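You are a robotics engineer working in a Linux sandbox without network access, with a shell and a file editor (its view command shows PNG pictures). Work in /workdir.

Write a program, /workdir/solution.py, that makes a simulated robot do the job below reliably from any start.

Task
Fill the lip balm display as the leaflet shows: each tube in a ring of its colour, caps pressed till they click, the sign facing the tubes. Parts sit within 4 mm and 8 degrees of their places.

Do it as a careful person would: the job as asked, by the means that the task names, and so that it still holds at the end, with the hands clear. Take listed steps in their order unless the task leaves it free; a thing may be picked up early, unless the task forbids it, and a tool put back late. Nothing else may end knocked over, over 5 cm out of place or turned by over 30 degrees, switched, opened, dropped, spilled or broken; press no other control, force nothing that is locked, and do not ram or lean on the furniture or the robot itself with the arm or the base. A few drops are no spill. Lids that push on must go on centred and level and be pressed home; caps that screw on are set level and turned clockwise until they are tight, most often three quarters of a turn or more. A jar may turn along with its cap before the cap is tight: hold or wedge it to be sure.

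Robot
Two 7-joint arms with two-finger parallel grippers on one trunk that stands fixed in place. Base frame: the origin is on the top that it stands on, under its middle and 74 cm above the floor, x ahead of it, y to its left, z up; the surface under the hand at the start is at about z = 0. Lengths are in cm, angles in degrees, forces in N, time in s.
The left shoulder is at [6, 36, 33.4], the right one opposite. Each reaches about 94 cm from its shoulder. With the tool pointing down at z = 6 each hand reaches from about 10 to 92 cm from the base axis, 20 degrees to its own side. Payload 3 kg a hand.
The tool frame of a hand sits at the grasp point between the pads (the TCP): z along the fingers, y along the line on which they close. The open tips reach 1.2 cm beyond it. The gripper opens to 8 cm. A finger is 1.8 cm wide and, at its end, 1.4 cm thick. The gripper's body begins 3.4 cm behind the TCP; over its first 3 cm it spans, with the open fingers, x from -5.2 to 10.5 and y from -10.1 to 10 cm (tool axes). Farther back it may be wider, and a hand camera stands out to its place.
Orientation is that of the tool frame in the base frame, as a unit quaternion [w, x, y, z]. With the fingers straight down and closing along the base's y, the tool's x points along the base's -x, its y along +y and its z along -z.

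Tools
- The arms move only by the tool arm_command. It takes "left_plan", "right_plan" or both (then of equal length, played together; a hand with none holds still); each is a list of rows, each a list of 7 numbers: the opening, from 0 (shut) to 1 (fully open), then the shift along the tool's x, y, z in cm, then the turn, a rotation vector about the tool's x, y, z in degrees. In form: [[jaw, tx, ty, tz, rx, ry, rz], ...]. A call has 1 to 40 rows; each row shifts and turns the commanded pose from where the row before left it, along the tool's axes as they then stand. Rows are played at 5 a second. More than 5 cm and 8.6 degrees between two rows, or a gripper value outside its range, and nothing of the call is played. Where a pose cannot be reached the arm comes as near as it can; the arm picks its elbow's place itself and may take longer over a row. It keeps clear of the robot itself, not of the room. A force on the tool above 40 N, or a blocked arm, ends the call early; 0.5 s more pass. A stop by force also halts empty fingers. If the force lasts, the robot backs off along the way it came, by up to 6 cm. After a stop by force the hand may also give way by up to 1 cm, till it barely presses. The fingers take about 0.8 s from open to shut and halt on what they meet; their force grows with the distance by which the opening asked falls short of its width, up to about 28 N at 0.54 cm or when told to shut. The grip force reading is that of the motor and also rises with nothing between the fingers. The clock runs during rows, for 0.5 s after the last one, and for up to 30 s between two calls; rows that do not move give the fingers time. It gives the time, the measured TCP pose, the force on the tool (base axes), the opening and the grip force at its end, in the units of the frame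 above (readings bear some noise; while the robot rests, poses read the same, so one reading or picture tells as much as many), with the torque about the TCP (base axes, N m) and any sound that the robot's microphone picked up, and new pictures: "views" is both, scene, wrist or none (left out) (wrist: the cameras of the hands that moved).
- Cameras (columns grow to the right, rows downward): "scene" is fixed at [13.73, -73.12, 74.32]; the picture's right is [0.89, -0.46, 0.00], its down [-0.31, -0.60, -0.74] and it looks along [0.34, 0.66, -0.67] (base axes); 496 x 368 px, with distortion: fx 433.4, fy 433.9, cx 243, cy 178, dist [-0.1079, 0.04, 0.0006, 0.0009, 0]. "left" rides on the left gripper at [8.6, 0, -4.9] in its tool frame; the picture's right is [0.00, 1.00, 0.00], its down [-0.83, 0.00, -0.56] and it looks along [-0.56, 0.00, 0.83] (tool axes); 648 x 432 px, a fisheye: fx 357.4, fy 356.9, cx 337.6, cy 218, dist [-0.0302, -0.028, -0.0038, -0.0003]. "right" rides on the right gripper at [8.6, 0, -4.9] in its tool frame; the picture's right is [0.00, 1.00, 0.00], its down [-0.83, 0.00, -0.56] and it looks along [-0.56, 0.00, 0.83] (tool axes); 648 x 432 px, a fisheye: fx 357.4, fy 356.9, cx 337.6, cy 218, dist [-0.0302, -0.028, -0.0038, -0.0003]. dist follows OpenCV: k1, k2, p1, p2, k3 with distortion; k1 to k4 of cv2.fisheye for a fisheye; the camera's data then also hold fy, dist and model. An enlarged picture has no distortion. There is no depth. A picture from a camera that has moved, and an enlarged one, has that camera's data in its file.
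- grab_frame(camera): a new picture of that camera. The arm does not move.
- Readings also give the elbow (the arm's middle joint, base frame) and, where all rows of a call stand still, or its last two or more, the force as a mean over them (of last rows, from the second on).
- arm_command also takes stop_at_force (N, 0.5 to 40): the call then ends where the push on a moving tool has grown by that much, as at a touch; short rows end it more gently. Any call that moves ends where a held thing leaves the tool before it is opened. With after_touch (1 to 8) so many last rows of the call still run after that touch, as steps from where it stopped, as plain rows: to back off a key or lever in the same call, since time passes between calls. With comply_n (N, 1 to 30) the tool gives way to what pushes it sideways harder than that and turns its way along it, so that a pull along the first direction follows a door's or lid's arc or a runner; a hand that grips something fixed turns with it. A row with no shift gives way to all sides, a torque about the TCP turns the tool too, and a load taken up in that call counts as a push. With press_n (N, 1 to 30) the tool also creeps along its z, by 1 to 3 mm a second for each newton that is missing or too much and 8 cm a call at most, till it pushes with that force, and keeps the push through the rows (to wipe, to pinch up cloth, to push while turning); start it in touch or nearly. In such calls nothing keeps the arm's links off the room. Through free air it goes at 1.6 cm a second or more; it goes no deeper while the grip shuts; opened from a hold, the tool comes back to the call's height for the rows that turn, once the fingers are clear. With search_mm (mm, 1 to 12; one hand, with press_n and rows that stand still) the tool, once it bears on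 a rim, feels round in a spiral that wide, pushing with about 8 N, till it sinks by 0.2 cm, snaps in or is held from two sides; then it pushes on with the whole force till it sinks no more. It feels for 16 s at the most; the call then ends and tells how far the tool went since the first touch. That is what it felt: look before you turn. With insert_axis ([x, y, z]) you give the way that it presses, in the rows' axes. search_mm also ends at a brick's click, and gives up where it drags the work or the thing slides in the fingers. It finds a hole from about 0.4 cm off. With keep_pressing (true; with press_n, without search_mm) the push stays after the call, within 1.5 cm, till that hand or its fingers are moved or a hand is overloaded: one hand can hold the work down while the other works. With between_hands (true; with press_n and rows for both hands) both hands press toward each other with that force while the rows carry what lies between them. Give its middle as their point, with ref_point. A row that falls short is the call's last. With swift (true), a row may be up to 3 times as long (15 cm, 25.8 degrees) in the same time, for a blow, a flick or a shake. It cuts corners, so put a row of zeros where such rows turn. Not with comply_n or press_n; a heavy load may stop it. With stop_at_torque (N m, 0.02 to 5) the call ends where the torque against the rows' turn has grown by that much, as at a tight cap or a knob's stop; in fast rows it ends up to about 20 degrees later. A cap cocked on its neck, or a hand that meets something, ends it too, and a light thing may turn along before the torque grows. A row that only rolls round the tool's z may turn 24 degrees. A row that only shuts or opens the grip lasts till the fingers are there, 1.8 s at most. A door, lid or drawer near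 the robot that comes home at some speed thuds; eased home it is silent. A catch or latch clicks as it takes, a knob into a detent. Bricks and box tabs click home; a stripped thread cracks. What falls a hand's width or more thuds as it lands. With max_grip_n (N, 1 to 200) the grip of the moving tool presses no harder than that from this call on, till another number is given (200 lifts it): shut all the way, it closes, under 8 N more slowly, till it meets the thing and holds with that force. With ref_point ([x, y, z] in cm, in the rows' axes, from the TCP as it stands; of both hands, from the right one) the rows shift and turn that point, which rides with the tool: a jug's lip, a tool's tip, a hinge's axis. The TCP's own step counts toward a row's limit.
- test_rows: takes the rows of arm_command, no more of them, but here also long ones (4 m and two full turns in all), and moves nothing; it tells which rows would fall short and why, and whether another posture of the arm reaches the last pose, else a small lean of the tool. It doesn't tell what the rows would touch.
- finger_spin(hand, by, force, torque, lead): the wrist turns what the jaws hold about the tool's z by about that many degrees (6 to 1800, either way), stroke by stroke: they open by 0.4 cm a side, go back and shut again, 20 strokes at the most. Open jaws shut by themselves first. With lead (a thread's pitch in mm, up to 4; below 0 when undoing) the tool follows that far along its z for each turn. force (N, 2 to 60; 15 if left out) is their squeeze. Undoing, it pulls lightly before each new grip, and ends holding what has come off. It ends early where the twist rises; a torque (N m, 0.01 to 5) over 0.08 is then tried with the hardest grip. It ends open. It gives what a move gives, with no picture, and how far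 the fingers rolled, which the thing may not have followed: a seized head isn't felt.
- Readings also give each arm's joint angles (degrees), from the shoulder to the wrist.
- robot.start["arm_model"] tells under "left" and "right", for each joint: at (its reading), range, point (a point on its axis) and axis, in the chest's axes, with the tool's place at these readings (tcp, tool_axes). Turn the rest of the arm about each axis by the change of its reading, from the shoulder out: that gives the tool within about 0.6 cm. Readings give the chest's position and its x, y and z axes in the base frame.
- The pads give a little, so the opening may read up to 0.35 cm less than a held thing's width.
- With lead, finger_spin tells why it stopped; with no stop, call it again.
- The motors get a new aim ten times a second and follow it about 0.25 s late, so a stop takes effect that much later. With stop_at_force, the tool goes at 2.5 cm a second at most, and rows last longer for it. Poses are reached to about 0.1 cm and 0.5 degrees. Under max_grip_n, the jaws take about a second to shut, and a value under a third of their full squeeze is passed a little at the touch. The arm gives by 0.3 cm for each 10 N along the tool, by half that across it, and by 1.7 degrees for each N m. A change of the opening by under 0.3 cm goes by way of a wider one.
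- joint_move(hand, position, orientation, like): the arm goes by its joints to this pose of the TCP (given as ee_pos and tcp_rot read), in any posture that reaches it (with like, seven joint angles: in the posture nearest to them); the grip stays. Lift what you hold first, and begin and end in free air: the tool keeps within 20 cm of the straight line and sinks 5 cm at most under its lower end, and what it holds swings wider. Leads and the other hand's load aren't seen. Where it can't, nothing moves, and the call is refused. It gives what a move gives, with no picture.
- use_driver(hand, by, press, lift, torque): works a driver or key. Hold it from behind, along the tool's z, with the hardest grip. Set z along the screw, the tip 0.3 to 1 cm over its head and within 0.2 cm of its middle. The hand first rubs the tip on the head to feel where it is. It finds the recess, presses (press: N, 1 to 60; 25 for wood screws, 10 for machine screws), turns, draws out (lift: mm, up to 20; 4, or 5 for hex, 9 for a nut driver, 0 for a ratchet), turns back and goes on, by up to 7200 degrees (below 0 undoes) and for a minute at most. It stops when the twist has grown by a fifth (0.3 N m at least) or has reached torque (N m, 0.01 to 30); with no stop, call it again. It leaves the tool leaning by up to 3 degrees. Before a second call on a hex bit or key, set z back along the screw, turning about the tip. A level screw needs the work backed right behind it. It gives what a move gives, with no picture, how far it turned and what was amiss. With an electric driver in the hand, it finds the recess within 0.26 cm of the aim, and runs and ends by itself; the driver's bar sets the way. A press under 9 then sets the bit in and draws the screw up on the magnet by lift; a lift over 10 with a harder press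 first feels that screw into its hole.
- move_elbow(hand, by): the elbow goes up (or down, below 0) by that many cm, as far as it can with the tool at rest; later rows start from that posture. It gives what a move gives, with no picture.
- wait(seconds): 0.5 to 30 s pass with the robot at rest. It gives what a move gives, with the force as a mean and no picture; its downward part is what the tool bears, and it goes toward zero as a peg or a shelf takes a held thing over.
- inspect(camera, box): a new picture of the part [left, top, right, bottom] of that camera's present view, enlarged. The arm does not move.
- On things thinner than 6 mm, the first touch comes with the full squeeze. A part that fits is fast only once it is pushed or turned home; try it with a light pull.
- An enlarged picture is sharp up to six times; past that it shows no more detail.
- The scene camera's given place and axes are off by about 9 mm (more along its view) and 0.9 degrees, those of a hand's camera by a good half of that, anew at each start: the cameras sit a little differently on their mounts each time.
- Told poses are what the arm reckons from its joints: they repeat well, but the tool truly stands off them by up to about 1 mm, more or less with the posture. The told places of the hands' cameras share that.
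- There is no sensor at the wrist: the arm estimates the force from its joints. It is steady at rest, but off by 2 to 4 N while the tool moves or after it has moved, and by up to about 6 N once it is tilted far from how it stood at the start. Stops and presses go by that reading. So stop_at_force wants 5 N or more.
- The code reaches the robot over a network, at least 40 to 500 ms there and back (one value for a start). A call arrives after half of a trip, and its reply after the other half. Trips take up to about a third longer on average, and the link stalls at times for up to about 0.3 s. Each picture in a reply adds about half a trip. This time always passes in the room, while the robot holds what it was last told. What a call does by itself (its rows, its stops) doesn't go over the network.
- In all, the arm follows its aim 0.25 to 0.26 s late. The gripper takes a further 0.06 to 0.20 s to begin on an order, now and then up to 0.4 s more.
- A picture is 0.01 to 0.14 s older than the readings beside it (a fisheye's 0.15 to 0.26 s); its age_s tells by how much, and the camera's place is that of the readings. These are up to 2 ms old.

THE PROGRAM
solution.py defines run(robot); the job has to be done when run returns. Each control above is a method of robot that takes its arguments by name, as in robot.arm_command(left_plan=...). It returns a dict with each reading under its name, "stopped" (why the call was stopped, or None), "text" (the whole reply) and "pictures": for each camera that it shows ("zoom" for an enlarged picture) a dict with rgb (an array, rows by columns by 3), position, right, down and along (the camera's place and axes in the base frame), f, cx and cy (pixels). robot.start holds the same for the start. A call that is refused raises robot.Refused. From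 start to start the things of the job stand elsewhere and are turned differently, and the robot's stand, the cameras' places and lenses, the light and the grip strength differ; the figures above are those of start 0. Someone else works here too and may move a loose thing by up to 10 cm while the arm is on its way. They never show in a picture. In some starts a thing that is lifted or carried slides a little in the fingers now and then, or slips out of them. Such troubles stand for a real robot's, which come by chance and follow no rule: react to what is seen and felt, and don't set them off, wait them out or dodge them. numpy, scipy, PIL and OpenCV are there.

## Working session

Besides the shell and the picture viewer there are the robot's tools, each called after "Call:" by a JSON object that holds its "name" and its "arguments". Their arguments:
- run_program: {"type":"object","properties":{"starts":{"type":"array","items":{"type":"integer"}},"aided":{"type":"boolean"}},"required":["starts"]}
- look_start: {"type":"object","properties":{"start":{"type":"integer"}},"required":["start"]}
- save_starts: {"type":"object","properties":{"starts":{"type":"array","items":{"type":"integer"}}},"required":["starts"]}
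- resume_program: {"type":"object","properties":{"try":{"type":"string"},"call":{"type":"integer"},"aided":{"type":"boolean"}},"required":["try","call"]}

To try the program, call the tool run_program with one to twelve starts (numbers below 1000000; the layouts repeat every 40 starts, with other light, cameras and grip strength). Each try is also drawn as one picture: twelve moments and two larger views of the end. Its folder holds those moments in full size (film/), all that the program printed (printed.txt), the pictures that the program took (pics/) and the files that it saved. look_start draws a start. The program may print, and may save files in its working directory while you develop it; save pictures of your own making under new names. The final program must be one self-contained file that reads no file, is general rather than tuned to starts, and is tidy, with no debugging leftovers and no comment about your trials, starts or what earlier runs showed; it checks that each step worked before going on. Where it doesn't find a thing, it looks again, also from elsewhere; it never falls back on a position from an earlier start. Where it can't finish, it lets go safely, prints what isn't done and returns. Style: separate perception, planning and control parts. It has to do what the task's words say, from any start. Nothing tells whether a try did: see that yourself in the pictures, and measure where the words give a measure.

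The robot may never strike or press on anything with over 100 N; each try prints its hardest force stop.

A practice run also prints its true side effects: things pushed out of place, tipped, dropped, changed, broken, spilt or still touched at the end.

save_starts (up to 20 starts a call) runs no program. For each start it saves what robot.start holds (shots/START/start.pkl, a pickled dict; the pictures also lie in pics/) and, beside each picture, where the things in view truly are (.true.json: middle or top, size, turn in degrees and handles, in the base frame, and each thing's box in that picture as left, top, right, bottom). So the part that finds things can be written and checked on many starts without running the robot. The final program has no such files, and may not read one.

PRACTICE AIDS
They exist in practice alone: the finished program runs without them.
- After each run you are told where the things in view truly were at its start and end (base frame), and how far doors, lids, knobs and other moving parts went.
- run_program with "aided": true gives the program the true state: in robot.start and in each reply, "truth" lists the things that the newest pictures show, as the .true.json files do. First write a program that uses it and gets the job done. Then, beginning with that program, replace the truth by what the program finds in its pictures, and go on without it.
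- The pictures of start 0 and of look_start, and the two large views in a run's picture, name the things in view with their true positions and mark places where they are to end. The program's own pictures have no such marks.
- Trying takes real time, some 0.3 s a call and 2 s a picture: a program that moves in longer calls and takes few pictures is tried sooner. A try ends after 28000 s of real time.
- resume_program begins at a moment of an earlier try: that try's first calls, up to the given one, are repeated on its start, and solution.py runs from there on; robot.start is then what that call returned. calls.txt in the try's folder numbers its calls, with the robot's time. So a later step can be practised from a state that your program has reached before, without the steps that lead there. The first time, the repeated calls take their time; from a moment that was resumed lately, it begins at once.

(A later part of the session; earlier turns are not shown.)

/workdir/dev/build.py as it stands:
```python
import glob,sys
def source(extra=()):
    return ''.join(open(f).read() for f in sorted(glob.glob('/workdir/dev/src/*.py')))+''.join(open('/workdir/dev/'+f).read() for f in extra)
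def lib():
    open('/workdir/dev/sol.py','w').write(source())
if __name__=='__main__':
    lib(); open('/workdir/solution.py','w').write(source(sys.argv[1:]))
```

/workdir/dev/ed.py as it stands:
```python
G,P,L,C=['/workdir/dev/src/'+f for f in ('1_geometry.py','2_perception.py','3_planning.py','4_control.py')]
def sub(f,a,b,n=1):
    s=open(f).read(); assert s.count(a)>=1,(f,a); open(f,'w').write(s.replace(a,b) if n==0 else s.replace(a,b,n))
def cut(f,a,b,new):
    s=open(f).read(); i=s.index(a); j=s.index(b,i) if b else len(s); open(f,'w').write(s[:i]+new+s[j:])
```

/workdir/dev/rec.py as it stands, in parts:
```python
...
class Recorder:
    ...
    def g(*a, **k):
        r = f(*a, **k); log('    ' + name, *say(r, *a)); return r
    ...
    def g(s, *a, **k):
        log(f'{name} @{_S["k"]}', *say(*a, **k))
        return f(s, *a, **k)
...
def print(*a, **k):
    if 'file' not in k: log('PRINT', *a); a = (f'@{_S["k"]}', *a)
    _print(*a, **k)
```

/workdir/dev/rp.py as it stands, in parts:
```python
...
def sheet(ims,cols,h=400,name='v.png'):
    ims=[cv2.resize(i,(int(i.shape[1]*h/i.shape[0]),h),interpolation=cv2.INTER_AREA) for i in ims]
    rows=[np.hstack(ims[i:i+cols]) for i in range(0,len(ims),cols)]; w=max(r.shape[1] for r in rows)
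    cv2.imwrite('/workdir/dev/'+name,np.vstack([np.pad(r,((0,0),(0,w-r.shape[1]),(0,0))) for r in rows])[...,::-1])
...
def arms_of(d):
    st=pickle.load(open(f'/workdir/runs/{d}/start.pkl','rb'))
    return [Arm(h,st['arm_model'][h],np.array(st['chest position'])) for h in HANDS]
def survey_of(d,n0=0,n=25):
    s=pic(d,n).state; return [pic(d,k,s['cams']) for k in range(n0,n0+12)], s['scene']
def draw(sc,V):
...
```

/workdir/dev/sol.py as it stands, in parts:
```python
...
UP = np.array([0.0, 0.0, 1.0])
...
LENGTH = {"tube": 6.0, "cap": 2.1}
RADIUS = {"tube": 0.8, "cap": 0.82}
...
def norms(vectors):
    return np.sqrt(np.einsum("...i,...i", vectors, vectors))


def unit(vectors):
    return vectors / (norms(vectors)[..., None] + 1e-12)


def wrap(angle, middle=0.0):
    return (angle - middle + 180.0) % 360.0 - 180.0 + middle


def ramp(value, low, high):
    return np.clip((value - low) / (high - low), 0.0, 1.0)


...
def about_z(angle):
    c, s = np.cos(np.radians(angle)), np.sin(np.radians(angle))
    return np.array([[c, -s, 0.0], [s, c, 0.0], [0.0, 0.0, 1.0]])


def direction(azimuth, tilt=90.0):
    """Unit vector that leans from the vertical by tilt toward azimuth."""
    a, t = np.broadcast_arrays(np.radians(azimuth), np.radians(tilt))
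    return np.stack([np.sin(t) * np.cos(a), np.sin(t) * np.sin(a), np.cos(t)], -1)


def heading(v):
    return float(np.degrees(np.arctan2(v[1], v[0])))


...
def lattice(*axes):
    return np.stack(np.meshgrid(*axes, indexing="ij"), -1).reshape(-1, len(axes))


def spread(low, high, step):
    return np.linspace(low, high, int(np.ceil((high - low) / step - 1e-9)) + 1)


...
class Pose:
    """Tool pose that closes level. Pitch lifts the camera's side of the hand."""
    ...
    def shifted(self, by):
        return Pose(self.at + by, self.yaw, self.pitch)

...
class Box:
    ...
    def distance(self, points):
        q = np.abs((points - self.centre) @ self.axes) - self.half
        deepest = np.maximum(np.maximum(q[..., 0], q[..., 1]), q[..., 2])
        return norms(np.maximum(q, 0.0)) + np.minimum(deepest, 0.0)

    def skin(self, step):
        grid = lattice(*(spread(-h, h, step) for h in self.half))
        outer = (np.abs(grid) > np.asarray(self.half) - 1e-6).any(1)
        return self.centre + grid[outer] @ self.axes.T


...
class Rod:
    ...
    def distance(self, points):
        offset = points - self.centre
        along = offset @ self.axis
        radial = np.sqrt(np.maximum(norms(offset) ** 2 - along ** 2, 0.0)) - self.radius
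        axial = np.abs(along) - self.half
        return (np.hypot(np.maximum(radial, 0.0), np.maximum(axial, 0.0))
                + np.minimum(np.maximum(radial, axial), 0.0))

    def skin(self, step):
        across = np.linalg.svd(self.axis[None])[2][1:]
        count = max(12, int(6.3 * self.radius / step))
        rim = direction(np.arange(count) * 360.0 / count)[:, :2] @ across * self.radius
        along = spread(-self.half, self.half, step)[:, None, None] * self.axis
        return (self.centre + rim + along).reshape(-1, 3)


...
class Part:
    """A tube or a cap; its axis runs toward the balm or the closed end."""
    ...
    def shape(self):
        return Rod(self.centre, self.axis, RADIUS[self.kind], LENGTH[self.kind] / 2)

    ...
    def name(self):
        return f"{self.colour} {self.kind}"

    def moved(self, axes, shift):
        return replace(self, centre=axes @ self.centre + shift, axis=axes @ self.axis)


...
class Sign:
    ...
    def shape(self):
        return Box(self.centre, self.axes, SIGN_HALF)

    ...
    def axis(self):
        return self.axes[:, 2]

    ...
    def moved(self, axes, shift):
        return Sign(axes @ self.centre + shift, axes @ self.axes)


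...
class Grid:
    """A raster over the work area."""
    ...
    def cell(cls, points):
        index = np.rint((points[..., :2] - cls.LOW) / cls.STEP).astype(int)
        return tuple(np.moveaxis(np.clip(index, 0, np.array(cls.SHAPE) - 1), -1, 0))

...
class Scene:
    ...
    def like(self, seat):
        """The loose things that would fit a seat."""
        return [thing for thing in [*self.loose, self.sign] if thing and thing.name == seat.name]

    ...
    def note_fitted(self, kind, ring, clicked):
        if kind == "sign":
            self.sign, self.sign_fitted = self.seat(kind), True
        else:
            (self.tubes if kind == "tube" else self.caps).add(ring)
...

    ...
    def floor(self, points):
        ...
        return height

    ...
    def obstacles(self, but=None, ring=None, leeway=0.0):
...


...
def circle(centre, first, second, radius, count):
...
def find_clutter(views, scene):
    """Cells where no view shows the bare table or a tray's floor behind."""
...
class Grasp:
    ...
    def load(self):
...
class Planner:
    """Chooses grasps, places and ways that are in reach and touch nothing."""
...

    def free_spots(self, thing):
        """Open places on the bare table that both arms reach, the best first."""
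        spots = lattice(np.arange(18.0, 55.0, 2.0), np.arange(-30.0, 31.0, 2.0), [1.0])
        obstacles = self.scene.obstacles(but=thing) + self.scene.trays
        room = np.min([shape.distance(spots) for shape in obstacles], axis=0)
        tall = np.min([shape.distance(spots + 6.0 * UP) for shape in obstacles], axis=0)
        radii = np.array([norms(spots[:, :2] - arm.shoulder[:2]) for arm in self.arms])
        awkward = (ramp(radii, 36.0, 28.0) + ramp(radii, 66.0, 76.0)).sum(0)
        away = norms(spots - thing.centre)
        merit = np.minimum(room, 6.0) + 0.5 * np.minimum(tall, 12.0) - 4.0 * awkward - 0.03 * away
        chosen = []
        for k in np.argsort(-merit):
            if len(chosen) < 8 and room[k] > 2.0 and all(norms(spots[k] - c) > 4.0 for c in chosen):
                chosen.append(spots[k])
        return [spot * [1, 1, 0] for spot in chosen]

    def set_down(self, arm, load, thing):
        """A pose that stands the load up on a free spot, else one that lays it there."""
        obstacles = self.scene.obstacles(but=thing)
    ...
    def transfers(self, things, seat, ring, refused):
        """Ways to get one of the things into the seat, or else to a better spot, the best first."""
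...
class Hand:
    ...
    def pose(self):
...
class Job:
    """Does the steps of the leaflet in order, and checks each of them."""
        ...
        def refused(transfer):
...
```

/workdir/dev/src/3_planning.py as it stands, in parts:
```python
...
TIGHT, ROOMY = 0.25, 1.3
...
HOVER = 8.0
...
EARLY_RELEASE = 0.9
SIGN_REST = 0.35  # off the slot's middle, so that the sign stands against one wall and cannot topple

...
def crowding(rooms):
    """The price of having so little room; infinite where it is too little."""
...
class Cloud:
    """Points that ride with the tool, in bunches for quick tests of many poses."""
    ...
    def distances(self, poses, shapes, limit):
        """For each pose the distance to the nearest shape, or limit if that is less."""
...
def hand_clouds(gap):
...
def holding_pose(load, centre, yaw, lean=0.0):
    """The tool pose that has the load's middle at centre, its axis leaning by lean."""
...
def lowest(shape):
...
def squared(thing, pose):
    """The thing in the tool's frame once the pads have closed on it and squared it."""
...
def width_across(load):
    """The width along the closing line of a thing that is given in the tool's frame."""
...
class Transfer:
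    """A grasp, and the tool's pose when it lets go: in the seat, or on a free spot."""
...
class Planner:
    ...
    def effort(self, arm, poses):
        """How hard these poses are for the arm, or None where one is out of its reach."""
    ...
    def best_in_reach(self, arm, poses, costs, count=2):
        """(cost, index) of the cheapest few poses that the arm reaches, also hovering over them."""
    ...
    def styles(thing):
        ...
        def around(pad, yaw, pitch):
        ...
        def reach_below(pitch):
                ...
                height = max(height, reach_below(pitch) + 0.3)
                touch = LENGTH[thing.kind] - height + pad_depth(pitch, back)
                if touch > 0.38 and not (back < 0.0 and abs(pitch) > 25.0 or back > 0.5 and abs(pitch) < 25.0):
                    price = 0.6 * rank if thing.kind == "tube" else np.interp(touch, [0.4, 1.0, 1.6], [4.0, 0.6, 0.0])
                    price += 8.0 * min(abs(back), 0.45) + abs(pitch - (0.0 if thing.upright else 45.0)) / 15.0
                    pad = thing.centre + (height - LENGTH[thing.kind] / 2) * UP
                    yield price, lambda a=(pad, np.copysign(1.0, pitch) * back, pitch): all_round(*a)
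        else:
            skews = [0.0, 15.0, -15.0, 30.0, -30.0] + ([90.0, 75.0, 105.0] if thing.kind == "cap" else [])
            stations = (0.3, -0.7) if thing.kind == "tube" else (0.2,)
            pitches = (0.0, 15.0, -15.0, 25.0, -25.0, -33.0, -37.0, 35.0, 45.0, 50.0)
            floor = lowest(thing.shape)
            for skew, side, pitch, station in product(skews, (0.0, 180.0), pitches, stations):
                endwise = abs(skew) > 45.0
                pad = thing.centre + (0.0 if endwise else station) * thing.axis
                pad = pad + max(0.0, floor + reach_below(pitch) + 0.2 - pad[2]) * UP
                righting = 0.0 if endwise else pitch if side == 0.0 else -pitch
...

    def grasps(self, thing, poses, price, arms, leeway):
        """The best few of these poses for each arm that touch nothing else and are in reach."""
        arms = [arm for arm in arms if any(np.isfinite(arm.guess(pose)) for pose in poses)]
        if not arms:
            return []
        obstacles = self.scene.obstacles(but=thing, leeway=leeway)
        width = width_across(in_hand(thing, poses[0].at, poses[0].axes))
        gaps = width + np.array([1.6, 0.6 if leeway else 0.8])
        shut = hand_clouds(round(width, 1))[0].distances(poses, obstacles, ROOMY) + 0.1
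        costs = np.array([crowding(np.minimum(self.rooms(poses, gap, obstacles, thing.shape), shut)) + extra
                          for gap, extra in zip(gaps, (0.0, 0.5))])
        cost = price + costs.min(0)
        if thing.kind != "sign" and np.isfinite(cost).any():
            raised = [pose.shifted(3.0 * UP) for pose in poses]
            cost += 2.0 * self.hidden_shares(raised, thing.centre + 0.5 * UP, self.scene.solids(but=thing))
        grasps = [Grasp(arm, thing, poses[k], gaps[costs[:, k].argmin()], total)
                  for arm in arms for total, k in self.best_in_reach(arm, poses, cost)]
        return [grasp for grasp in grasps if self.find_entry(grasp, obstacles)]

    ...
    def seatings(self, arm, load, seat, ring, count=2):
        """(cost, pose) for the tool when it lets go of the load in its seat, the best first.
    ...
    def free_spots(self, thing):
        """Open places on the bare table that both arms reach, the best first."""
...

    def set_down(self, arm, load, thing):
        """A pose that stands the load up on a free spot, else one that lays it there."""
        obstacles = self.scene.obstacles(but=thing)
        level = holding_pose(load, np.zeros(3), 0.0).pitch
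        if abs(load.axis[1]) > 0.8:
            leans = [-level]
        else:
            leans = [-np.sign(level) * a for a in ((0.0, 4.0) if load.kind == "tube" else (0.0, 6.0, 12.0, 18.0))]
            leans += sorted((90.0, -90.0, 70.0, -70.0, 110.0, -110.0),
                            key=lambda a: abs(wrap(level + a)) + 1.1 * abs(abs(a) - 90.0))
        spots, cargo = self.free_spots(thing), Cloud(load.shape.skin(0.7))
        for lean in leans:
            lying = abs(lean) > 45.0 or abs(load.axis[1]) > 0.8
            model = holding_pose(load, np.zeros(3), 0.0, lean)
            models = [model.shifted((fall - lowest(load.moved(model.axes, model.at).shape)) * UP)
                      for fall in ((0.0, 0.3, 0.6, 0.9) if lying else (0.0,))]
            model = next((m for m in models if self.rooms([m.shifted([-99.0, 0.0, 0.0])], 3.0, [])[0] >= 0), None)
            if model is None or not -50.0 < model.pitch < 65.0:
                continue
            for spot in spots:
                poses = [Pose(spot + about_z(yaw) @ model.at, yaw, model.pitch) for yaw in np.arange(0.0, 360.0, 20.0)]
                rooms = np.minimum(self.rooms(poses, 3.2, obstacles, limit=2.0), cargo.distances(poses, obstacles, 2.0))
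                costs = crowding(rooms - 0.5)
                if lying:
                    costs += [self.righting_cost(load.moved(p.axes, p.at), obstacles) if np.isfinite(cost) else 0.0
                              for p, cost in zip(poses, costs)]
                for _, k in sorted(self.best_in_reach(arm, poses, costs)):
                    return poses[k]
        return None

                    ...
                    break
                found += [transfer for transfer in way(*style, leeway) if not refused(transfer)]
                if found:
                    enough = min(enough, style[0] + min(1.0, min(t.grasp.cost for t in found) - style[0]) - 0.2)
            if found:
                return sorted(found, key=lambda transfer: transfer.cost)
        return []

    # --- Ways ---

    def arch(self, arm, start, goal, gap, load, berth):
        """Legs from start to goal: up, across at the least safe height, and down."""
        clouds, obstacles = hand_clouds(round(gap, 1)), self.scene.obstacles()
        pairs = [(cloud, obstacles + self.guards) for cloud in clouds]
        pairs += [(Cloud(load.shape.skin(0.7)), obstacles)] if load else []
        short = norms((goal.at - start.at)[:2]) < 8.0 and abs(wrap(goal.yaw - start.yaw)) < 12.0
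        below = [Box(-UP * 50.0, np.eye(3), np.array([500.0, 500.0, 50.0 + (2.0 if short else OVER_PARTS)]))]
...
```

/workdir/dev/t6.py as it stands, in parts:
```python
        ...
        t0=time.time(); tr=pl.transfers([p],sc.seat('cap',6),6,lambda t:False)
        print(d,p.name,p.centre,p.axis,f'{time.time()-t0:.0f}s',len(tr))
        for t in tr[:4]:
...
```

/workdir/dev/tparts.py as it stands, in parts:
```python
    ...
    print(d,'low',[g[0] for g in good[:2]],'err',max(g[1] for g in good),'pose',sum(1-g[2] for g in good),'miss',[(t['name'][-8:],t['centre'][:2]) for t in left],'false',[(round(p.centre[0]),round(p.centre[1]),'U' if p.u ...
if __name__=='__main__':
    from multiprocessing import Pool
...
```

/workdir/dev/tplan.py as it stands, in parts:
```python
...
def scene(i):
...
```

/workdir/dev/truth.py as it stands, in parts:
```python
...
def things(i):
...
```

```bash
cd /workdir/dev; export OMP_NUM_THREADS=1; cat > mkscenes.py <<'E'
from rp import *
import os
out={}
for d in sorted(os.path.basename(p) for p in glob.glob('/workdir/runs/02[34]_*')):
    try:
        V,sc=survey_of(d,0,24)
        if sc.colours is None or not sc.loose: print('skip',d); continue
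        sc.clutter=find_clutter(V,sc); out[d]=sc; print(d,len(sc.loose),flush=True)
    except Exception as e: print(d,repr(e))
pickle.dump(out,open('scenes.pkl','wb'))
E
time python mkscenes.py | tr '\n' ' '
cat > tdrop.py <<'E'
from rp import *
import copy
SC=pickle.load(open('scenes.pkl','rb')); names=sorted(SC)
ARMS=arms_of(names[0])
def case(seed,kind='tube'):
    rng=np.random.default_rng(seed); d=names[seed%len(names)]; sc=copy.deepcopy(SC[d])
    steps=[s for s in Job.STEPS if s[0]!='sign']; ks=[k for k,s in enumerate(steps) if s[0]==kind]; k=rng.choice(ks)
    for kd,ring in steps[:k]:
        c=sc.like(sc.seat(kd,ring))
        if c: sc.loose.remove(c[0])
        sc.note_fitted(kd,ring,True)
    ring=steps[k][1]; seat=sc.seat(kind,ring); c=sc.like(seat)
    if not c: return None
    p=c[0]; sc.loose.remove(p)
    obs=sc.obstacles()
    for _ in range(500):
        at=p.centre+rng.uniform(0,1)*(seat.centre-p.centre)+rng.normal(0,6,3)
        at[2]=sc.floor(at[None])[0]+RADIUS[kind]
        q=Part(kind,p.colour,at,direction(rng.uniform(0,360)),1.0,True)
        sk=q.shape.skin(.4)
        if min(s.distance(sk).min() for s in obs)>0.0 and 13<at[0]<62 and min(norms(at[:2]-a.shoulder[:2]) for a in ARMS)>11: break
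    sc.loose.append(q)
    return d,sc,q,seat,ring
def chain(seed,kind):
    c=case(seed,kind)
    if c is None: return None
    d,sc,q,seat,ring=c; pl=Planner(ARMS,sc); out=[]; t0=time.time(); q0=q
    for n in range(6):
        tr=pl.transfers([q],seat,ring,lambda t:False)
        if not tr: out.append('FAIL'); break
        t=tr[0]; g=t.grasp
        if t.seats: out.append('seat'); break
        sc.loose.remove(q); q=g.load.moved(t.goal.axes,t.goal.at)
        if q.axis[2]>.9: q=replace(q,axis=UP,centre=np.r_[q.centre[:2],LENGTH[kind]/2])
        elif abs(q.axis[2])<.9: q=replace(q,axis=unit(q.axis*[1,1,0]),centre=np.r_[q.centre[:2],RADIUS[kind]])
        sc.loose.append(q); out.append(f'{g.arm.name[0]}{g.pose.pitch:.0f}g{g.gap:.1f}>{t.goal.pitch:.0f}{"U" if q.upright else "L"}')
    else: out.append('LOOP')
    room=min(s.distance(q0.shape.skin(.4)).min() for s in sc.obstacles(but=q))
    print(seed,d[-3:],q0.centre[:2].round(0),round(heading(q0.axis)),f'room{room:.1f}',' '.join(out),f'{time.time()-t0:.0f}s',flush=True)
    return out
if __name__=='__main__':
    from multiprocessing import Pool
    kind=sys.argv[1]; seeds=range(int(sys.argv[2]),int(sys.argv[3])) if len(sys.argv)==4 else map(int,sys.argv[3:])
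    with Pool(2) as P: R=[r for r in P.starmap(chain,[(s,kind) for s in seeds],1) if r]
    print(Counter((r[-1],len(r)-1) for r in R))
E
time python tdrop.py tube 0 60
```

```text
023_start240 13 023_start241 13 023_start242 13 023_start243 13 023_start245 13 023_start246 13 023_start247 13 023_start248 13 023_start266 13 023_start269 13 024_start249 13 024_start252 13 024_start256 13 024_start259 13 024_start260 13 024_start262 13 024_start264 13 024_start265 13 024_start267 13 024_start270 13 5 246 [ 34. -23.] -125 room1.9 l35g3.2>35L l35g3.2>35L l35g3.2>35L l35g3.2>35L l35g3.2>35L l35g3.2>35L LOOP 1s
1 241 [ 39. -13.] -89 room1.5 FAIL 3s
7 248 [ 31. -27.] -46 room1.2 r35g3.2>35L r45g3.2>-41U seat 0s
6 247 [ 23. -15.] 75 room0.4 FAIL 2s
9 269 [ 23. -16.] -30 room1.9 l15g3.2>15L r15g3.2>15L l0g3.2>0L l0g3.2>0L l0g3.2>0L l0g3.2>0L LOOP 2s
11 252 [ 33. -25.] -26 room1.1 l15g3.7>15L r35g4.7>35L r35g3.2>35L r35g3.2>35L r35g3.2>35L r35g3.2>35L LOOP 2s
13 259 [22. -2.] -7 room0.8 l0g3.2>0L l0g3.2>0L l0g3.2>0L l0g3.2>0L l0g3.2>0L l0g3.2>0L LOOP 1s
12 256 [29. -1.] 163 room0.5 FAIL 2s
14 260 [ 36. -32.] -163 room3.7 r15g3.2>15L l0g3.2>0L l0g3.2>0L l45g3.2>-41U seat 2s
15 262 [ 35. -24.] 53 room3.2 l0g3.2>0L l45g3.2>45L l35g3.2>35L l35g3.2>35L l35g3.2>35L l35g3.2>35L LOOP 2s
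16 264 [ 33. -16.] -5 room2.0 r45g2.4>-41U seat 1s
19 270 [ 38. -15.] -137 room2.6 l35g3.2>35L r45g3.2>-41U seat 0s
18 267 [31. -9.] 9 room2.7 l0g3.2>0L l45g3.2>45L l45g3.2>-41U seat 1s
21 241 [ 24. -26.] 71 room6.5 r45g4.7>45L r45g3.2>45L r45g3.2>45L r45g3.2>45L r45g3.2>45L r45g3.2>45L LOOP 1s
23 243 [ 21. -21.] -165 room2.0 l0g4.7>0L r45g3.2>-41U seat 1s
20 240 [ 38. -18.] 26 room0.1 FAIL 2s
24 245 [ 30. -26.] -155 room0.6 l0g3.2>0L r45g3.2>-41U seat 1s
25 246 [ 33. -25.] -134 room1.0 l0g2.4>0L l35g3.2>35L l35g3.2>35L l35g3.2>35L l35g3.2>35L l35g3.2>35L LOOP 2s
27 248 [ 33. -43.] -76 room2.9 r-33g3.2>57U seat 0s
26 247 [16. -7.] 166 room4.9 l-15g3.2>-15L r0g3.2>0L r45g3.2>-41U seat 2s
28 266 [ 49. -22.] 124 room2.8 l0g6.0>0L l45g3.2>-41U seat 1s
30 249 [ 22. -23.] -48 room0.5 l45g6.0>45L r45g3.2>45L r45g3.2>-41U seat 1s
31 252 [ 19. -13.] -37 room1.9 l-33g3.2>57U seat 0s
29 269 [ 38. -19.] 7 room1.5 FAIL 3s
32 256 [24.  3.] 126 room0.9 FAIL 3s
33 259 [ 37. -11.] 129 room0.4 l0g3.2>0L l0g3.2>0L l0g3.2>0L l0g3.2>0L l0g3.2>0L l0g3.2>0L LOOP 2s
34 260 [49.  6.] -76 room2.0 l15g6.0>15L l45g3.2>-41U seat 1s
35 262 [ 43. -24.] 0 room4.8 l0g3.2>0L l45g3.2>45L l35g3.2>35L l35g3.2>35L l35g3.2>35L l35g3.2>35L LOOP 1s
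36 264 [ 36. -17.] -176 room2.7 l35g3.2>35L l35g3.2>35L l35g3.2>35L l35g3.2>35L l35g3.2>35L l35g3.2>35L LOOP 1s
38 267 [47. 11.] 14 room3.9 l-33g3.2>57U seat 0s
37 265 [ 35. -14.] 131 room3.2 r35g3.2>35L l35g3.2>35L l35g3.2>35L l35g3.2>35L l35g3.2>35L l35g3.2>35L LOOP 1s
39 270 [ 29. -12.] 173 room0.4 l45g6.0>-41U seat 1s
40 240 [ 35. -19.] 40 room0.4 l15g3.2>15L l35g3.2>35L l35g3.2>35L l35g3.2>35L l35g3.2>35L l35g3.2>35L LOOP 2s
41 241 [ 21. -26.] -96 room6.7 l-15g3.2>-15L l0g3.2>0L l35g3.2>35L r-33g3.2>57U seat 2s
43 243 [ 40. -21.] 175 room2.5 l35g4.7>35L r45g3.2>-41U seat 0s
42 242 [ 43. -27.] -9 room1.5 r35g2.2>35L l35g3.2>35L l45g3.2>-41U seat 1s
44 245 [ 37. -12.] -16 room0.0 l15g2.4>15L r45g3.2>-41U seat 1s
46 247 [ 20. -29.] 31 room2.7 l-33g4.7>57U seat 2s
45 246 [46.  2.] -79 room0.3 FAIL 3s
47 248 [ 34. -36.] -16 room1.9 r45g2.4>45L l45g3.2>-41U seat 0s
49 269 [49. -8.] -155 room1.6 r0g3.2>0L l0g3.2>0L l0g3.2>0L l0g3.2>0L l0g3.2>0L l0g3.2>0L LOOP 1s
48 266 [ 28. -14.] 38 room0.7 l0g3.2>0L l35g3.2>35L l35g3.2>35L l35g3.2>35L l35g3.2>35L l35g3.2>35L LOOP 2s
52 256 [ 43. -19.] -154 room0.7 l45g2.4>-41U seat 0s
54 260 [ 26. -14.] 119 room0.9 r35g4.7>35L l45g3.2>-41U seat 0s
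51 252 [ 42. -14.] -33 room1.3 l0g3.2>0L l0g3.2>0L l0g3.2>0L l0g3.2>0L l0g3.2>0L l0g3.2>0L LOOP 1s
55 262 [ 44. -25.] -10 room4.9 l0g3.2>0L l45g3.2>45L l35g3.2>35L l35g3.2>35L l35g3.2>35L l35g3.2>35L LOOP 1s
57 265 [19. -7.] -114 room2.0 l45g6.0>-41U seat 1s
56 264 [ 36. -15.] -6 room1.7 r35g2.2>35L l35g3.2>35L l35g3.2>35L l35g3.2>35L l35g3.2>35L l35g3.2>35L LOOP 2s
58 267 [ 49. -46.] -56 room4.7 r35g3.2>35L l45g3.2>45L r35g3.2>35L r35g3.2>35L r35g3.2>35L r35g3.2>35L LOOP 1s
Counter({('LOOP', 6): 18, ('seat', 2): 10, ('seat', 1): 8, ('FAIL', 0): 7, ('seat', 3): 4, ('seat', 4): 2})
real	0m16.387s
user	0m15.539s
sys	0m1.892s

real	0m31.832s
user	1m2.147s
sys	0m0.140s
```

```bash
cd /workdir/dev; export OMP_NUM_THREADS=1; git status >/dev/null 2>&1 || echo nogit; mkdir -p bak; cp -r src bak/src_024; sed -n 322,333p src/3_planning.py; cat > e1.py <<'E'
from ed import *
cut(L,'''            skews = [0.0, 15.0, -15.0, 30.0, -30.0] +''','''    def grasps(self''','''            skews = (0.0, 15.0, -15.0, 30.0, -30.0, 90.0, 75.0, 105.0)
            stations = (0.7, 0.0, -1.0, -2.0) if thing.kind == "tube" else (0.2,)
            pitches = (0.0, 15.0, -15.0, 25.0, -25.0, -33.0, -37.0, 35.0, 45.0, 50.0)
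            floor = lowest(thing.shape)
            for skew, side, pitch, (rank, station) in product(skews, (0.0, 180.0), pitches, enumerate(stations)):
                endwise = abs(skew) > 45.0
                if endwise and rank:
                    continue
                pad = thing.centre + (0.0 if endwise else station) * thing.axis
                pad = pad + max(0.0, floor + reach_below(pitch) + 0.2 - pad[2]) * UP
                righting = 0.0 if endwise else pitch if side == 0.0 else -pitch
                price = (min(abs(skew), abs(skew - 90.0)) / 15.0 + endwise + 0.3 * abs(rank - (righting <= 30.0))
                         + (abs(righting - 47.0) / 15.0 if righting > 30.0 else abs(pitch) / 30.0))
                yield price, lambda a=(pad, heading(thing.axis) + side + skew, pitch): [around(*a)]

''')
sub(L,'''        shut = hand_clouds(round(width, 1))[0].distances(poses, obstacles, ROOMY) + 0.1
''','''        shut = np.min([hand_clouds(round(gap, 1))[0].distances(poses, obstacles, ROOMY) + 0.1
                       for gap in spread(width_across(squared(thing, poses[0])), width, 1.5)], axis=0)
''')
cut(L,'''    def set_down(self''','''    # --- Ways ---''','''    def rests(self, load, upright):
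        """(price, pose) for the tool when the load stands, or else lies, on the table at the origin."""
        level, endwise = holding_pose(load, np.zeros(3), 0.0).pitch, abs(load.axis[1]) > 0.8
        if upright:
            leans = [] if endwise else [-np.sign(level) * lean for lean in SAFE_LEANS[load.kind]]
        else:
            leans = [-level] if endwise else sorted((90.0, -90.0, 70.0, -70.0, 110.0, -110.0),
                                                    key=lambda a: abs(wrap(level + a)) + 2.0 * abs(abs(a) - 90.0))
        for lean in leans:
            pose = holding_pose(load, np.zeros(3), 0.0, lean)
            pose = pose.shifted(-lowest(load.moved(pose.axes, pose.at).shape) * UP)
            for fall in (0.0,) if upright else (0.0, 0.3, 0.6, 0.9):
                if -50.0 < pose.pitch < 65.0 and self.rooms([pose.shifted([-99.0, 0.0, fall])], 3.0, [])[0] >= 0:
                    yield abs(lean) / 12.0 if upright else fall, pose.shifted(fall * UP)
                    break

    def placing(self, arm, load, thing, upright):
        """(cost, pose) that stands the load on a free spot, or lays it where it can be stood up. Else None."""
        obstacles, cargo = self.scene.obstacles(but=thing), Cloud(load.shape.skin(0.7))
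        for price, rest in self.rests(load, upright):
            found = []
            for spot in self.free_spots(thing):
                poses = [Pose(spot + about_z(yaw) @ rest.at, yaw, rest.pitch) for yaw in np.arange(0.0, 360.0, 20.0)]
                rooms = np.minimum(self.rooms(poses, width_across(load) + 1.6, obstacles, limit=2.0),
                                   cargo.distances(poses, obstacles, 2.0))
                costs = price + crowding(rooms - 0.5)
                if not upright and np.isfinite(costs).any():
                    costs += self.righting_costs([load.moved(pose.axes, pose.at) for pose in poses], obstacles)
                found += [(cost, poses[k]) for cost, k in self.best_in_reach(arm, poses, costs, 1)]
                if any(cost < price + 1.5 for cost, _ in found):
                    break
            if found:
                return min(found, key=lambda pair: pair[0])
        return None

    def set_down(self, arm, load, thing):
        """A pose that stands the load up on a free spot, else one that lays it there, else None."""
        found = self.placing(arm, load, thing, True) or self.placing(arm, load, thing, False)
        return found and found[1]

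    def righting_costs(self, parts, obstacles):
        """For each of these lying parts, how hard it is to take it so that it can be stood up."""
        poses = [Pose(part.centre * [1, 1, 0] + 1.7 * UP, heading(part.axis), 47.0) for part in parts]
        costs = crowding(self.rooms(poses, 3.2, obstacles, limit=2.0) - 0.7)
        for k in np.flatnonzero(np.isfinite(costs)):
            efforts = [self.effort(arm, [poses[k], poses[k].shifted(HOVER * UP)]) for arm in self.arms]
            costs[k] += min((effort for effort in efforts if effort is not None), default=np.inf)
        return np.minimum(costs, 8.0)

    def transfers(self, things, seat, ring, refused):
        """Ways to get one of the things into the seat, or else to a free spot, the best first."""
        styles = sorted(((price, thing, poses) for thing in things for price, poses in self.styles(thing)),
                        key=lambda style: style[0])
        ends = {}

        def end_of(way, arm, load, thing):
            if way == "seat":
                return next(iter(self.seatings(arm, load, seat, ring)), None)
            return self.placing(arm, load, thing, way == "stand")

        def by(way, price, thing, poses, leeway):
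            if way == "seat" and not (thing.kind == "sign" or thing.upright and price < 2.2):
                return []
            poses = poses()
            load = squared(thing, poses[0])
            key = (way, thing, *np.round([*load.centre, *load.axis, poses[0].yaw * (thing.kind == "sign")], 1))
            if way != "seat" and not any(self.rests(load, way == "stand")):
                return []
            able = [arm for arm in self.arms if ends.get((arm, key), True)]
            grasps = self.grasps(thing, poses, price, able, leeway)
            for arm in {grasp.arm for grasp in grasps if (grasp.arm, key) not in ends}:
                ends[arm, key] = end_of(way, arm, load, thing)
            return [Transfer(grasp, end[1], grasp.cost + end[0], way == "seat")
                    for grasp in grasps if (end := ends[grasp.arm, key])]

        ways = ["seat"] * bool(seat) + ["stand", "lay"] * (things[0].kind != "sign") if things else []
        for leeway, way in product((0.0, 0.25, 0.7), ways):
            found, enough = [], np.inf
            for style in styles:
                if style[0] > enough:
                    break
                found += [transfer for transfer in by(way, *style, leeway) if not refused(transfer)]
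                if found:
                    enough = min(enough, style[0] + min(1.0, min(t.grasp.cost for t in found) - style[0]) - 0.2)
            if found:
                return sorted(found, key=lambda transfer: transfer.cost)
        return []

''')
sub(L,'''SIGN_REST = 0.35''','''SAFE_LEANS = {"tube": (0.0, 4.0), "cap": (0.0, 6.0, 12.0, 18.0)}
SIGN_REST = 0.35''')
E
python e1.py; time python tdrop.py tube 0 60
```

```text
nogit
            if shape.distance(target) < 10.0:
                hidden |= shape.distance(rays).min(-1) < 0.0
        return hidden.mean(1)

    # --- Grasps ---

    @staticmethod
    def styles(thing):
        """Ways to hold a thing: the price of their awkwardness, and their poses."""
        def around(pad, yaw, pitch):
            pose = Pose(pad, yaw, pitch)
            return pose.shifted(-PAD_MIDDLE * pose.axes[:, 2])
5 246 [ 34. -23.] -125 room1.9 r-25g6.0>61U seat 1s
1 241 [ 39. -13.] -89 room1.5 l-15g7.6>0L r45g3.2>-45U seat 3s
7 248 [ 31. -27.] -46 room1.2 r45g4.7>-45U seat 0s
6 247 [ 23. -15.] 75 room0.4 l-15g7.8>0L r45g3.2>-45U seat 3s
11 252 [ 33. -25.] -26 room1.1 l15g3.9>15L r-25g3.2>61U seat 3s
9 269 [ 23. -16.] -30 room1.9 l0g3.2>0L l0g3.2>0L r0g3.2>0L r0g3.2>0L r0g3.2>0L r0g3.2>0L LOOP 6s
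12 256 [29. -1.] 163 room0.5 l25g7.8>0L l45g3.2>-45U seat 3s
13 259 [22. -2.] -7 room0.8 r0g3.2>0L l45g3.2>-41U seat 2s
14 260 [ 36. -32.] -163 room3.7 l-25g3.2>61U seat 0s
16 264 [ 33. -16.] -5 room2.0 r45g2.4>-41U seat 1s
15 262 [ 35. -24.] 53 room3.2 r15g3.2>15L l45g3.2>-45U seat 4s
19 270 [ 38. -15.] -137 room2.6 l45g3.2>-45U seat 0s
18 267 [31. -9.] 9 room2.7 l0g2.4>0L l0g3.2>0L l45g3.2>-45U seat 4s
21 241 [ 24. -26.] 71 room6.5 r45g4.7>-41U seat 0s
23 243 [ 21. -21.] -165 room2.0 l0g4.7>0L l45g3.2>-45U seat 1s
20 240 [ 38. -18.] 26 room0.1 r-15g7.8>0L r45g3.2>-41U seat 4s
24 245 [ 30. -26.] -155 room0.6 l0g3.2>0L l50g3.2>-40U seat 3s
26 247 [16. -7.] 166 room4.9 l0g3.2>0L l45g3.2>-45U seat 2s
27 248 [ 33. -43.] -76 room2.9 r-25g3.2>61U seat 0s
25 246 [ 33. -25.] -134 room1.0 l15g2.4>15L l45g3.2>-45U seat 3s
28 266 [ 49. -22.] 124 room2.8 r0g6.0>0L l45g3.2>-45U seat 2s
29 269 [ 38. -19.] 7 room1.5 r-15g7.6>0L l-33g3.2>57U seat 2s
31 252 [ 19. -13.] -37 room1.9 l-33g3.2>57U seat 1s
32 256 [24.  3.] 126 room0.9 l45g6.0>-45U seat 1s
30 249 [ 22. -23.] -48 room0.5 l15g4.7>15L l45g3.2>-41U seat 4s
34 260 [49.  6.] -76 room2.0 l0g7.6>0L l45g3.2>-45U seat 1s
33 259 [ 37. -11.] 129 room0.4 r0g3.2>0L l45g3.2>-41U seat 4s
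36 264 [ 36. -17.] -176 room2.7 l-25g3.2>61U seat 0s
35 262 [ 43. -24.] 0 room4.8 r0g3.2>0L l45g3.2>-45U seat 1s
37 265 [ 35. -14.] 131 room3.2 l-25g3.2>61U seat 1s
38 267 [47. 11.] 14 room3.9 l-25g3.2>61U seat 0s
40 240 [ 35. -19.] 40 room0.4 l15g3.2>15L l45g3.2>-45U seat 2s
41 241 [ 21. -26.] -96 room6.7 l-15g3.2>-15L r45g3.2>-45U seat 2s
39 270 [ 29. -12.] 173 room0.4 l45g3.2>-45U seat 6s
43 243 [ 40. -21.] 175 room2.5 l-25g4.7>61U seat 1s
42 242 [ 43. -27.] -9 room1.5 l0g7.6>0L r45g3.2>-45U seat 3s
44 245 [ 37. -12.] -16 room0.0 l0g3.2>0L r45g3.2>-45U seat 1s
46 247 [ 20. -29.] 31 room2.7 l-33g4.7>57U seat 1s
47 248 [ 34. -36.] -16 room1.9 r45g3.2>-41U seat 0s
45 246 [46.  2.] -79 room0.3 l0g7.6>0L l45g3.2>-45U seat 3s
48 266 [ 28. -14.] 38 room0.7 l0g3.2>0L r45g3.2>-45U seat 1s
49 269 [49. -8.] -155 room1.6 r0g3.2>0L r-33g3.2>53U seat 2s
51 252 [ 42. -14.] -33 room1.3 l0g3.2>0L r-25g4.7>61U seat 2s
52 256 [ 43. -19.] -154 room0.7 l45g3.2>-45U seat 1s
54 260 [ 26. -14.] 119 room0.9 l-25g3.9>61U seat 1s
55 262 [ 44. -25.] -10 room4.9 l0g3.2>0L l45g3.2>-45U seat 1s
57 265 [19. -7.] -114 room2.0 l-25g6.0>61U seat 1s
58 267 [ 49. -46.] -56 room4.7 r15g3.2>15L r45g3.2>-45U seat 2s
56 264 [ 36. -15.] -6 room1.7 l0g6.8>0L l0g7.6>0L l0g7.6>0L l0g7.6>0L l0g7.6>0L l0g7.6>0L LOOP 8s
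Counter({('seat', 2): 27, ('seat', 1): 19, ('LOOP', 6): 2, ('seat', 3): 1})
real	0m50.871s
user	1m36.573s
sys	0m0.171s
```

```bash
cd /workdir/dev; export OMP_NUM_THREADS=1; cat > a.py <<'E'
from tdrop import *
ims=[]
for seed in (9,56):
    d,sc,q,seat,ring=case(seed); pl=Planner(ARMS,sc)
    print(seed,d,ring,[s[:2] for s in pl.free_spots(q)])
    V,_=survey_of(d,0,24); im=draw(sc,V)
    for s in pl.free_spots(q):
        c=Grid.cell(s); cv2.circle(im,(int(Grid.SHAPE[1]-1-c[1]),int(Grid.SHAPE[0]-1-c[0])),4,(0,255,0),-1)
    ims.append(im)
    obs=sc.obstacles(but=q)
    for s in pl.free_spots(q):
        print(s[:2],pl.righting_costs([Part('tube','x',s,direction(a)) for a in range(0,360,20)],obs).round(1))
    for n in range(2):
        t=pl.transfers([q],seat,ring,lambda t:False)[0]; sc.loose.remove(q); q=t.grasp.load.moved(t.goal.axes,t.goal.at); sc.loose.append(q)
        print(q.centre,heading(q.axis),t.cost,t.grasp.cost,pl.righting_costs([q],sc.obstacles(but=q)))
sheet(ims,1,480)
E
python a.py
```

```text
9 023_start269 2 [array([52.,  6.]), array([ 48., -14.]), array([48., -8.]), array([50.,  2.]), array([18., -2.]), array([ 46., -18.]), array([48., -2.]), array([48.,  8.])]
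[52.  6.] [8. 8. 8. 8. 8. 8. 8. 8. 8. 8. 8. 8. 8. 8. 8. 8. 8. 8.]
[ 48. -14.] [8. 8. 8. 8. 8. 8. 8. 8. 8. 8. 8. 8. 8. 8. 8. 8. 8. 8.]
[48. -8.] [8. 8. 8. 8. 8. 8. 8. 8. 8. 8. 8. 8. 8. 8. 8. 8. 8. 8.]
[50.  2.] [8. 8. 8. 8. 8. 8. 8. 8. 8. 8. 8. 8. 8. 8. 8. 8. 8. 8.]
[18. -2.] [8. 8. 8. 8. 8. 8. 8. 8. 8. 8. 8. 8. 8. 8. 8. 8. 8. 8.]
[ 46. -18.] [8. 8. 8. 8. 8. 8. 8. 8. 8. 8. 8. 8. 8. 8. 8. 8. 8. 8.]
[48. -2.] [8. 8. 8. 8. 8. 8. 8. 8. 8. 8. 8. 8. 8. 8. 8. 8. 8. 8.]
[48.  8.] [8. 8. 8. 8. 8. 8. 8. 8. 8. 8. 8. 8. 8. 8. 8. 8. 8. 8.]
[48.   8.   0.8] 180.0 9.651003651485018 1.4986695354179846 [8.]
[48.   8.   0.8] 80.0 8.406808421911762 0.39543707186040605 [8.]
56 024_start264 2 [array([42., -6.]), array([44., -2.]), array([18.,  0.]), array([52., 12.]), array([50., 16.]), array([38., -8.]), array([46., 18.]), array([26., -6.])]
[42. -6.] [8. 8. 8. 8. 8. 8. 8. 8. 8. 8. 8. 8. 8. 8. 8. 8. 8. 8.]
[44. -2.] [8. 8. 8. 8. 8. 8. 8. 8. 8. 8. 8. 8. 8. 8. 8. 8. 8. 8.]
[18.  0.] [8. 8. 8. 8. 8. 8. 8. 8. 8. 8. 8. 8. 8. 8. 8. 8. 8. 8.]
[52. 12.] [8. 8. 8. 8. 8. 8. 8. 8. 8. 8. 8. 8. 8. 8. 8. 8. 8. 8.]
[50. 16.] [8. 8. 8. 8. 8. 8. 8. 8. 8. 8. 8. 8. 8. 8. 8. 8. 8. 8.]
[38. -8.] [8.  8.  8.  8.  8.  8.  8.  8.  8.  8.  8.  8.  8.  1.5 8.  8.  8.  8. ]
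[46. 18.] [8. 8. 8. 8. 8. 8. 8. 8. 8. 8. 8. 8. 8. 8. 8. 8. 8. 8.]
[26. -6.] [8. 8. 8. 8. 8. 8. 8. 8. 8. 8. 8. 8. 8. 8. 8. 8. 8. 8.]
[38.  -8.   0.8] 9.999999999999977 11.337123951494917 3.1961088044893264 [8.]
[38.  -8.   0.8] 9.999999999999979 9.45001282554308 1.3089976785374906 [8.]
```

View /workdir/dev/v.png

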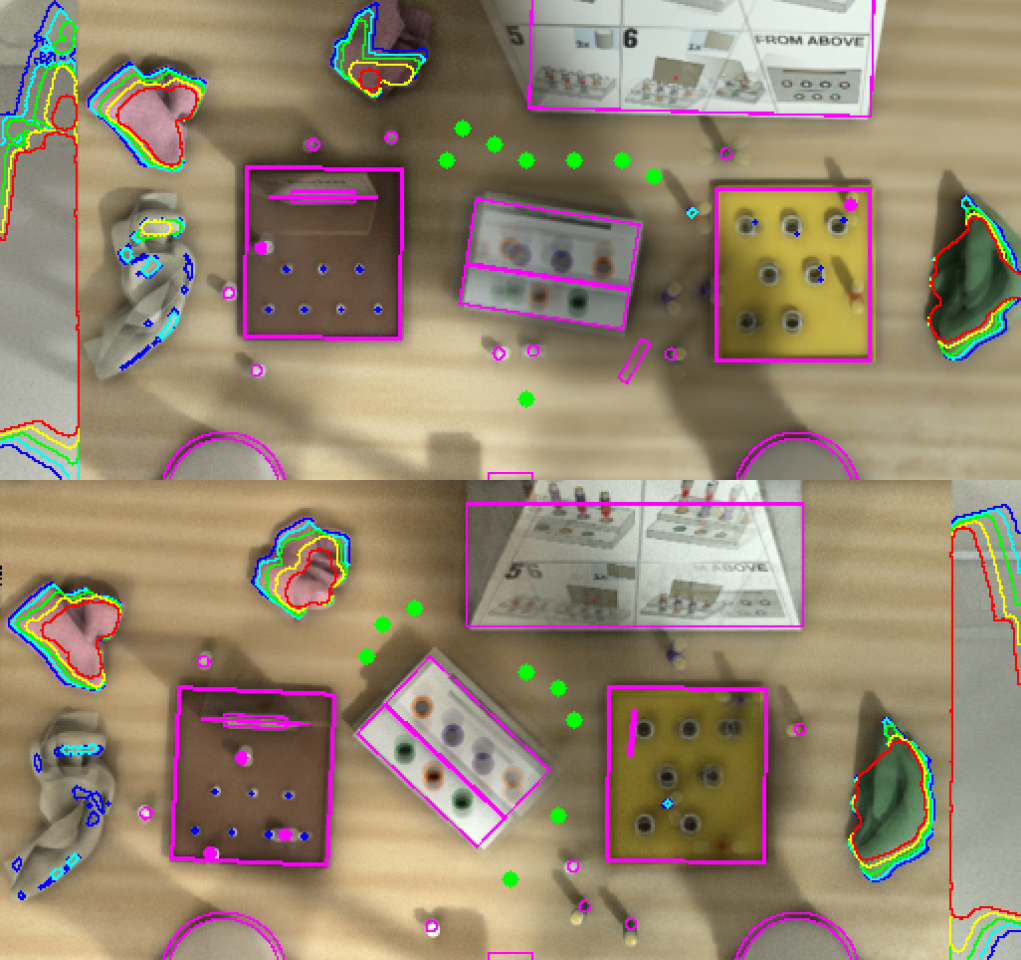

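```bash
cd /workdir/dev; export OMP_NUM_THREADS=1; cat > e2.py <<'E'
from ed import *
cut(L,'''    def free_spots(self''','''    def rests(self''','''    def free_spots(self, thing):
        """Open places on the bare table, the best first: roomy ones that both arms reach."""
        spots = lattice(np.arange(16.0, 59.0, 2.0), np.arange(-54.0, 55.0, 2.0), [1.0])
        obstacles = self.scene.obstacles(but=thing) + self.scene.trays
        room = np.min([shape.distance(spots) for shape in obstacles], axis=0)
        tall = np.min([shape.distance(spots + 6.0 * UP) for shape in obstacles], axis=0)
        radii = np.array([norms(spots[:, :2] - arm.shoulder[:2]) for arm in self.arms])
        awkward = (ramp(radii, 36.0, 28.0) + ramp(radii, 66.0, 76.0)).sum(0)
        away = norms(spots - thing.centre)
        merit = np.minimum(room, 6.0) + 0.5 * np.minimum(tall, 12.0) - 4.0 * awkward - 0.03 * away
        chosen = []
        for k in np.argsort(-merit):
            if len(chosen) < 30 and room[k] > 2.0 and radii[:, k].min() > 22.0 and all(
                    norms(spots[k] - other) > 4.0 for other in chosen):
                chosen.append(spots[k])
        return [spot * [1, 1, 0] for spot in chosen]

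''')
sub(L,'''        for price, rest in self.rests(load, upright):
            found = []
            for spot in self.free_spots(thing):
                poses = [Pose(spot + about_z(yaw) @ rest.at, yaw, rest.pitch) for yaw in np.arange(0.0, 360.0, 20.0)]
''','''        spots = self.free_spots(thing)
        for price, rest in self.rests(load, upright):
            found = []
            for rank, spot in enumerate(spots):
                poses = [Pose(spot + about_z(yaw) @ rest.at, yaw, rest.pitch) for yaw in np.arange(0.0, 360.0, 15.0)]
''')
sub(L,'''                if any(cost < price + 1.5 for cost, _ in found):''','''                if any(cost < price + 1.5 + 0.15 * rank for cost, _ in found):''')
cut(L,'''        poses = [Pose(part.centre * [1, 1, 0] + 1.7''','''    def transfers(self''','''        best = np.full(len(parts), 8.0)
        for price, side, pitch in ((0.0, 0.0, 47.0), (1.0, 180.0, -30.0)):
            poses = [Pose(part.centre * [1, 1, 0] + 1.7 * UP, heading(part.axis) + side, pitch) for part in parts]
            costs = price + crowding(self.rooms(poses, 3.2, obstacles, limit=2.0) - 0.7)
            for k, arm in product(np.flatnonzero(costs < best), self.arms):
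                effort = self.effort(arm, [poses[k], poses[k].shifted(HOVER * UP)])
                best[k] = best[k] if effort is None else min(best[k], costs[k] + effort)
        return best

''')
E
python e2.py; time python tdrop.py tube 0 160 > o.txt; grep -E "LOOP|FAIL|L .*L .*seat|[1-9][0-9]s$|Counter" o.txt
```

```text
60 240 [46. -5.] -116 room1.0 FAIL 9s
66 247 [ 25. -27.] 37 room1.3 FAIL 9s
140 240 [ 44. -12.] -80 room0.4 FAIL 8s
Counter({('seat', 2): 72, ('seat', 1): 62, ('FAIL', 0): 3})
real	2m40.008s
user	5m13.053s
sys	0m0.216s
```

```bash
cd /workdir/dev; export OMP_NUM_THREADS=1; cat > a.py <<'E'
from tdrop import *
ims=[]
kind=sys.argv[1]
for seed in map(int,sys.argv[2:]):
    d,sc,q,seat,ring=case(seed,kind)
    V,_=survey_of(d,0,24); im=draw(sc,V); ims.append(im[:,100:420])
    r={}
    for n,s in dict(loose=replace(sc,loose=[q]),clutter=replace(sc,clutter=None),fitted=replace(sc,tubes=set()),leaflet=replace(sc,leaflet=None),sign=replace(sc,sign=None,holder=None),trays=replace(sc,trays=[])).items():
        r[n]=len(Planner(ARMS,s).transfers([q],seat,ring,lambda t:False))
    print(seed,ring,r,flush=True)
sheet(ims,3,400)
E
python a.py tube 60 66 140 & python tdrop.py cap 0 100 > o2.txt; wait; grep -E "LOOP|FAIL|L .*L .*seat|[1-9][0-9]s$|Counter" o2.txt
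```

```text
60 1 {'loose': 6, 'clutter': 0, 'fitted': 0, 'leaflet': 4, 'sign': 0, 'trays': 0}
66 6 {'loose': 0, 'clutter': 0, 'fitted': 1, 'leaflet': 0, 'sign': 0, 'trays': 1}
140 4 {'loose': 0, 'clutter': 0, 'fitted': 2, 'leaflet': 2, 'sign': 0, 'trays': 0}
20 240 [15. -1.] -130 room4.2 l-15g3.7>0L l50g3.2>-34U seat 13s
31 252 [42.  1.] 14 room0.2 FAIL 4s
32 256 [29. 12.] -10 room0.0 FAIL 5s
40 240 [ 50. -10.] 40 room0.3 FAIL 4s
48 266 [37.  6.] 38 room0.3 FAIL 5s
47 248 [ 15. -21.] 115 room2.8 FAIL 5s
52 256 [27.  1.] -37 room0.1 FAIL 4s
71 252 [22. -4.] 16 room0.1 FAIL 5s
78 267 [25.  7.] 84 room0.6 FAIL 5s
90 249 [21. 18.] 99 room0.9 FAIL 6s
Counter({('seat', 2): 53, ('seat', 1): 38, ('FAIL', 0): 9})
```

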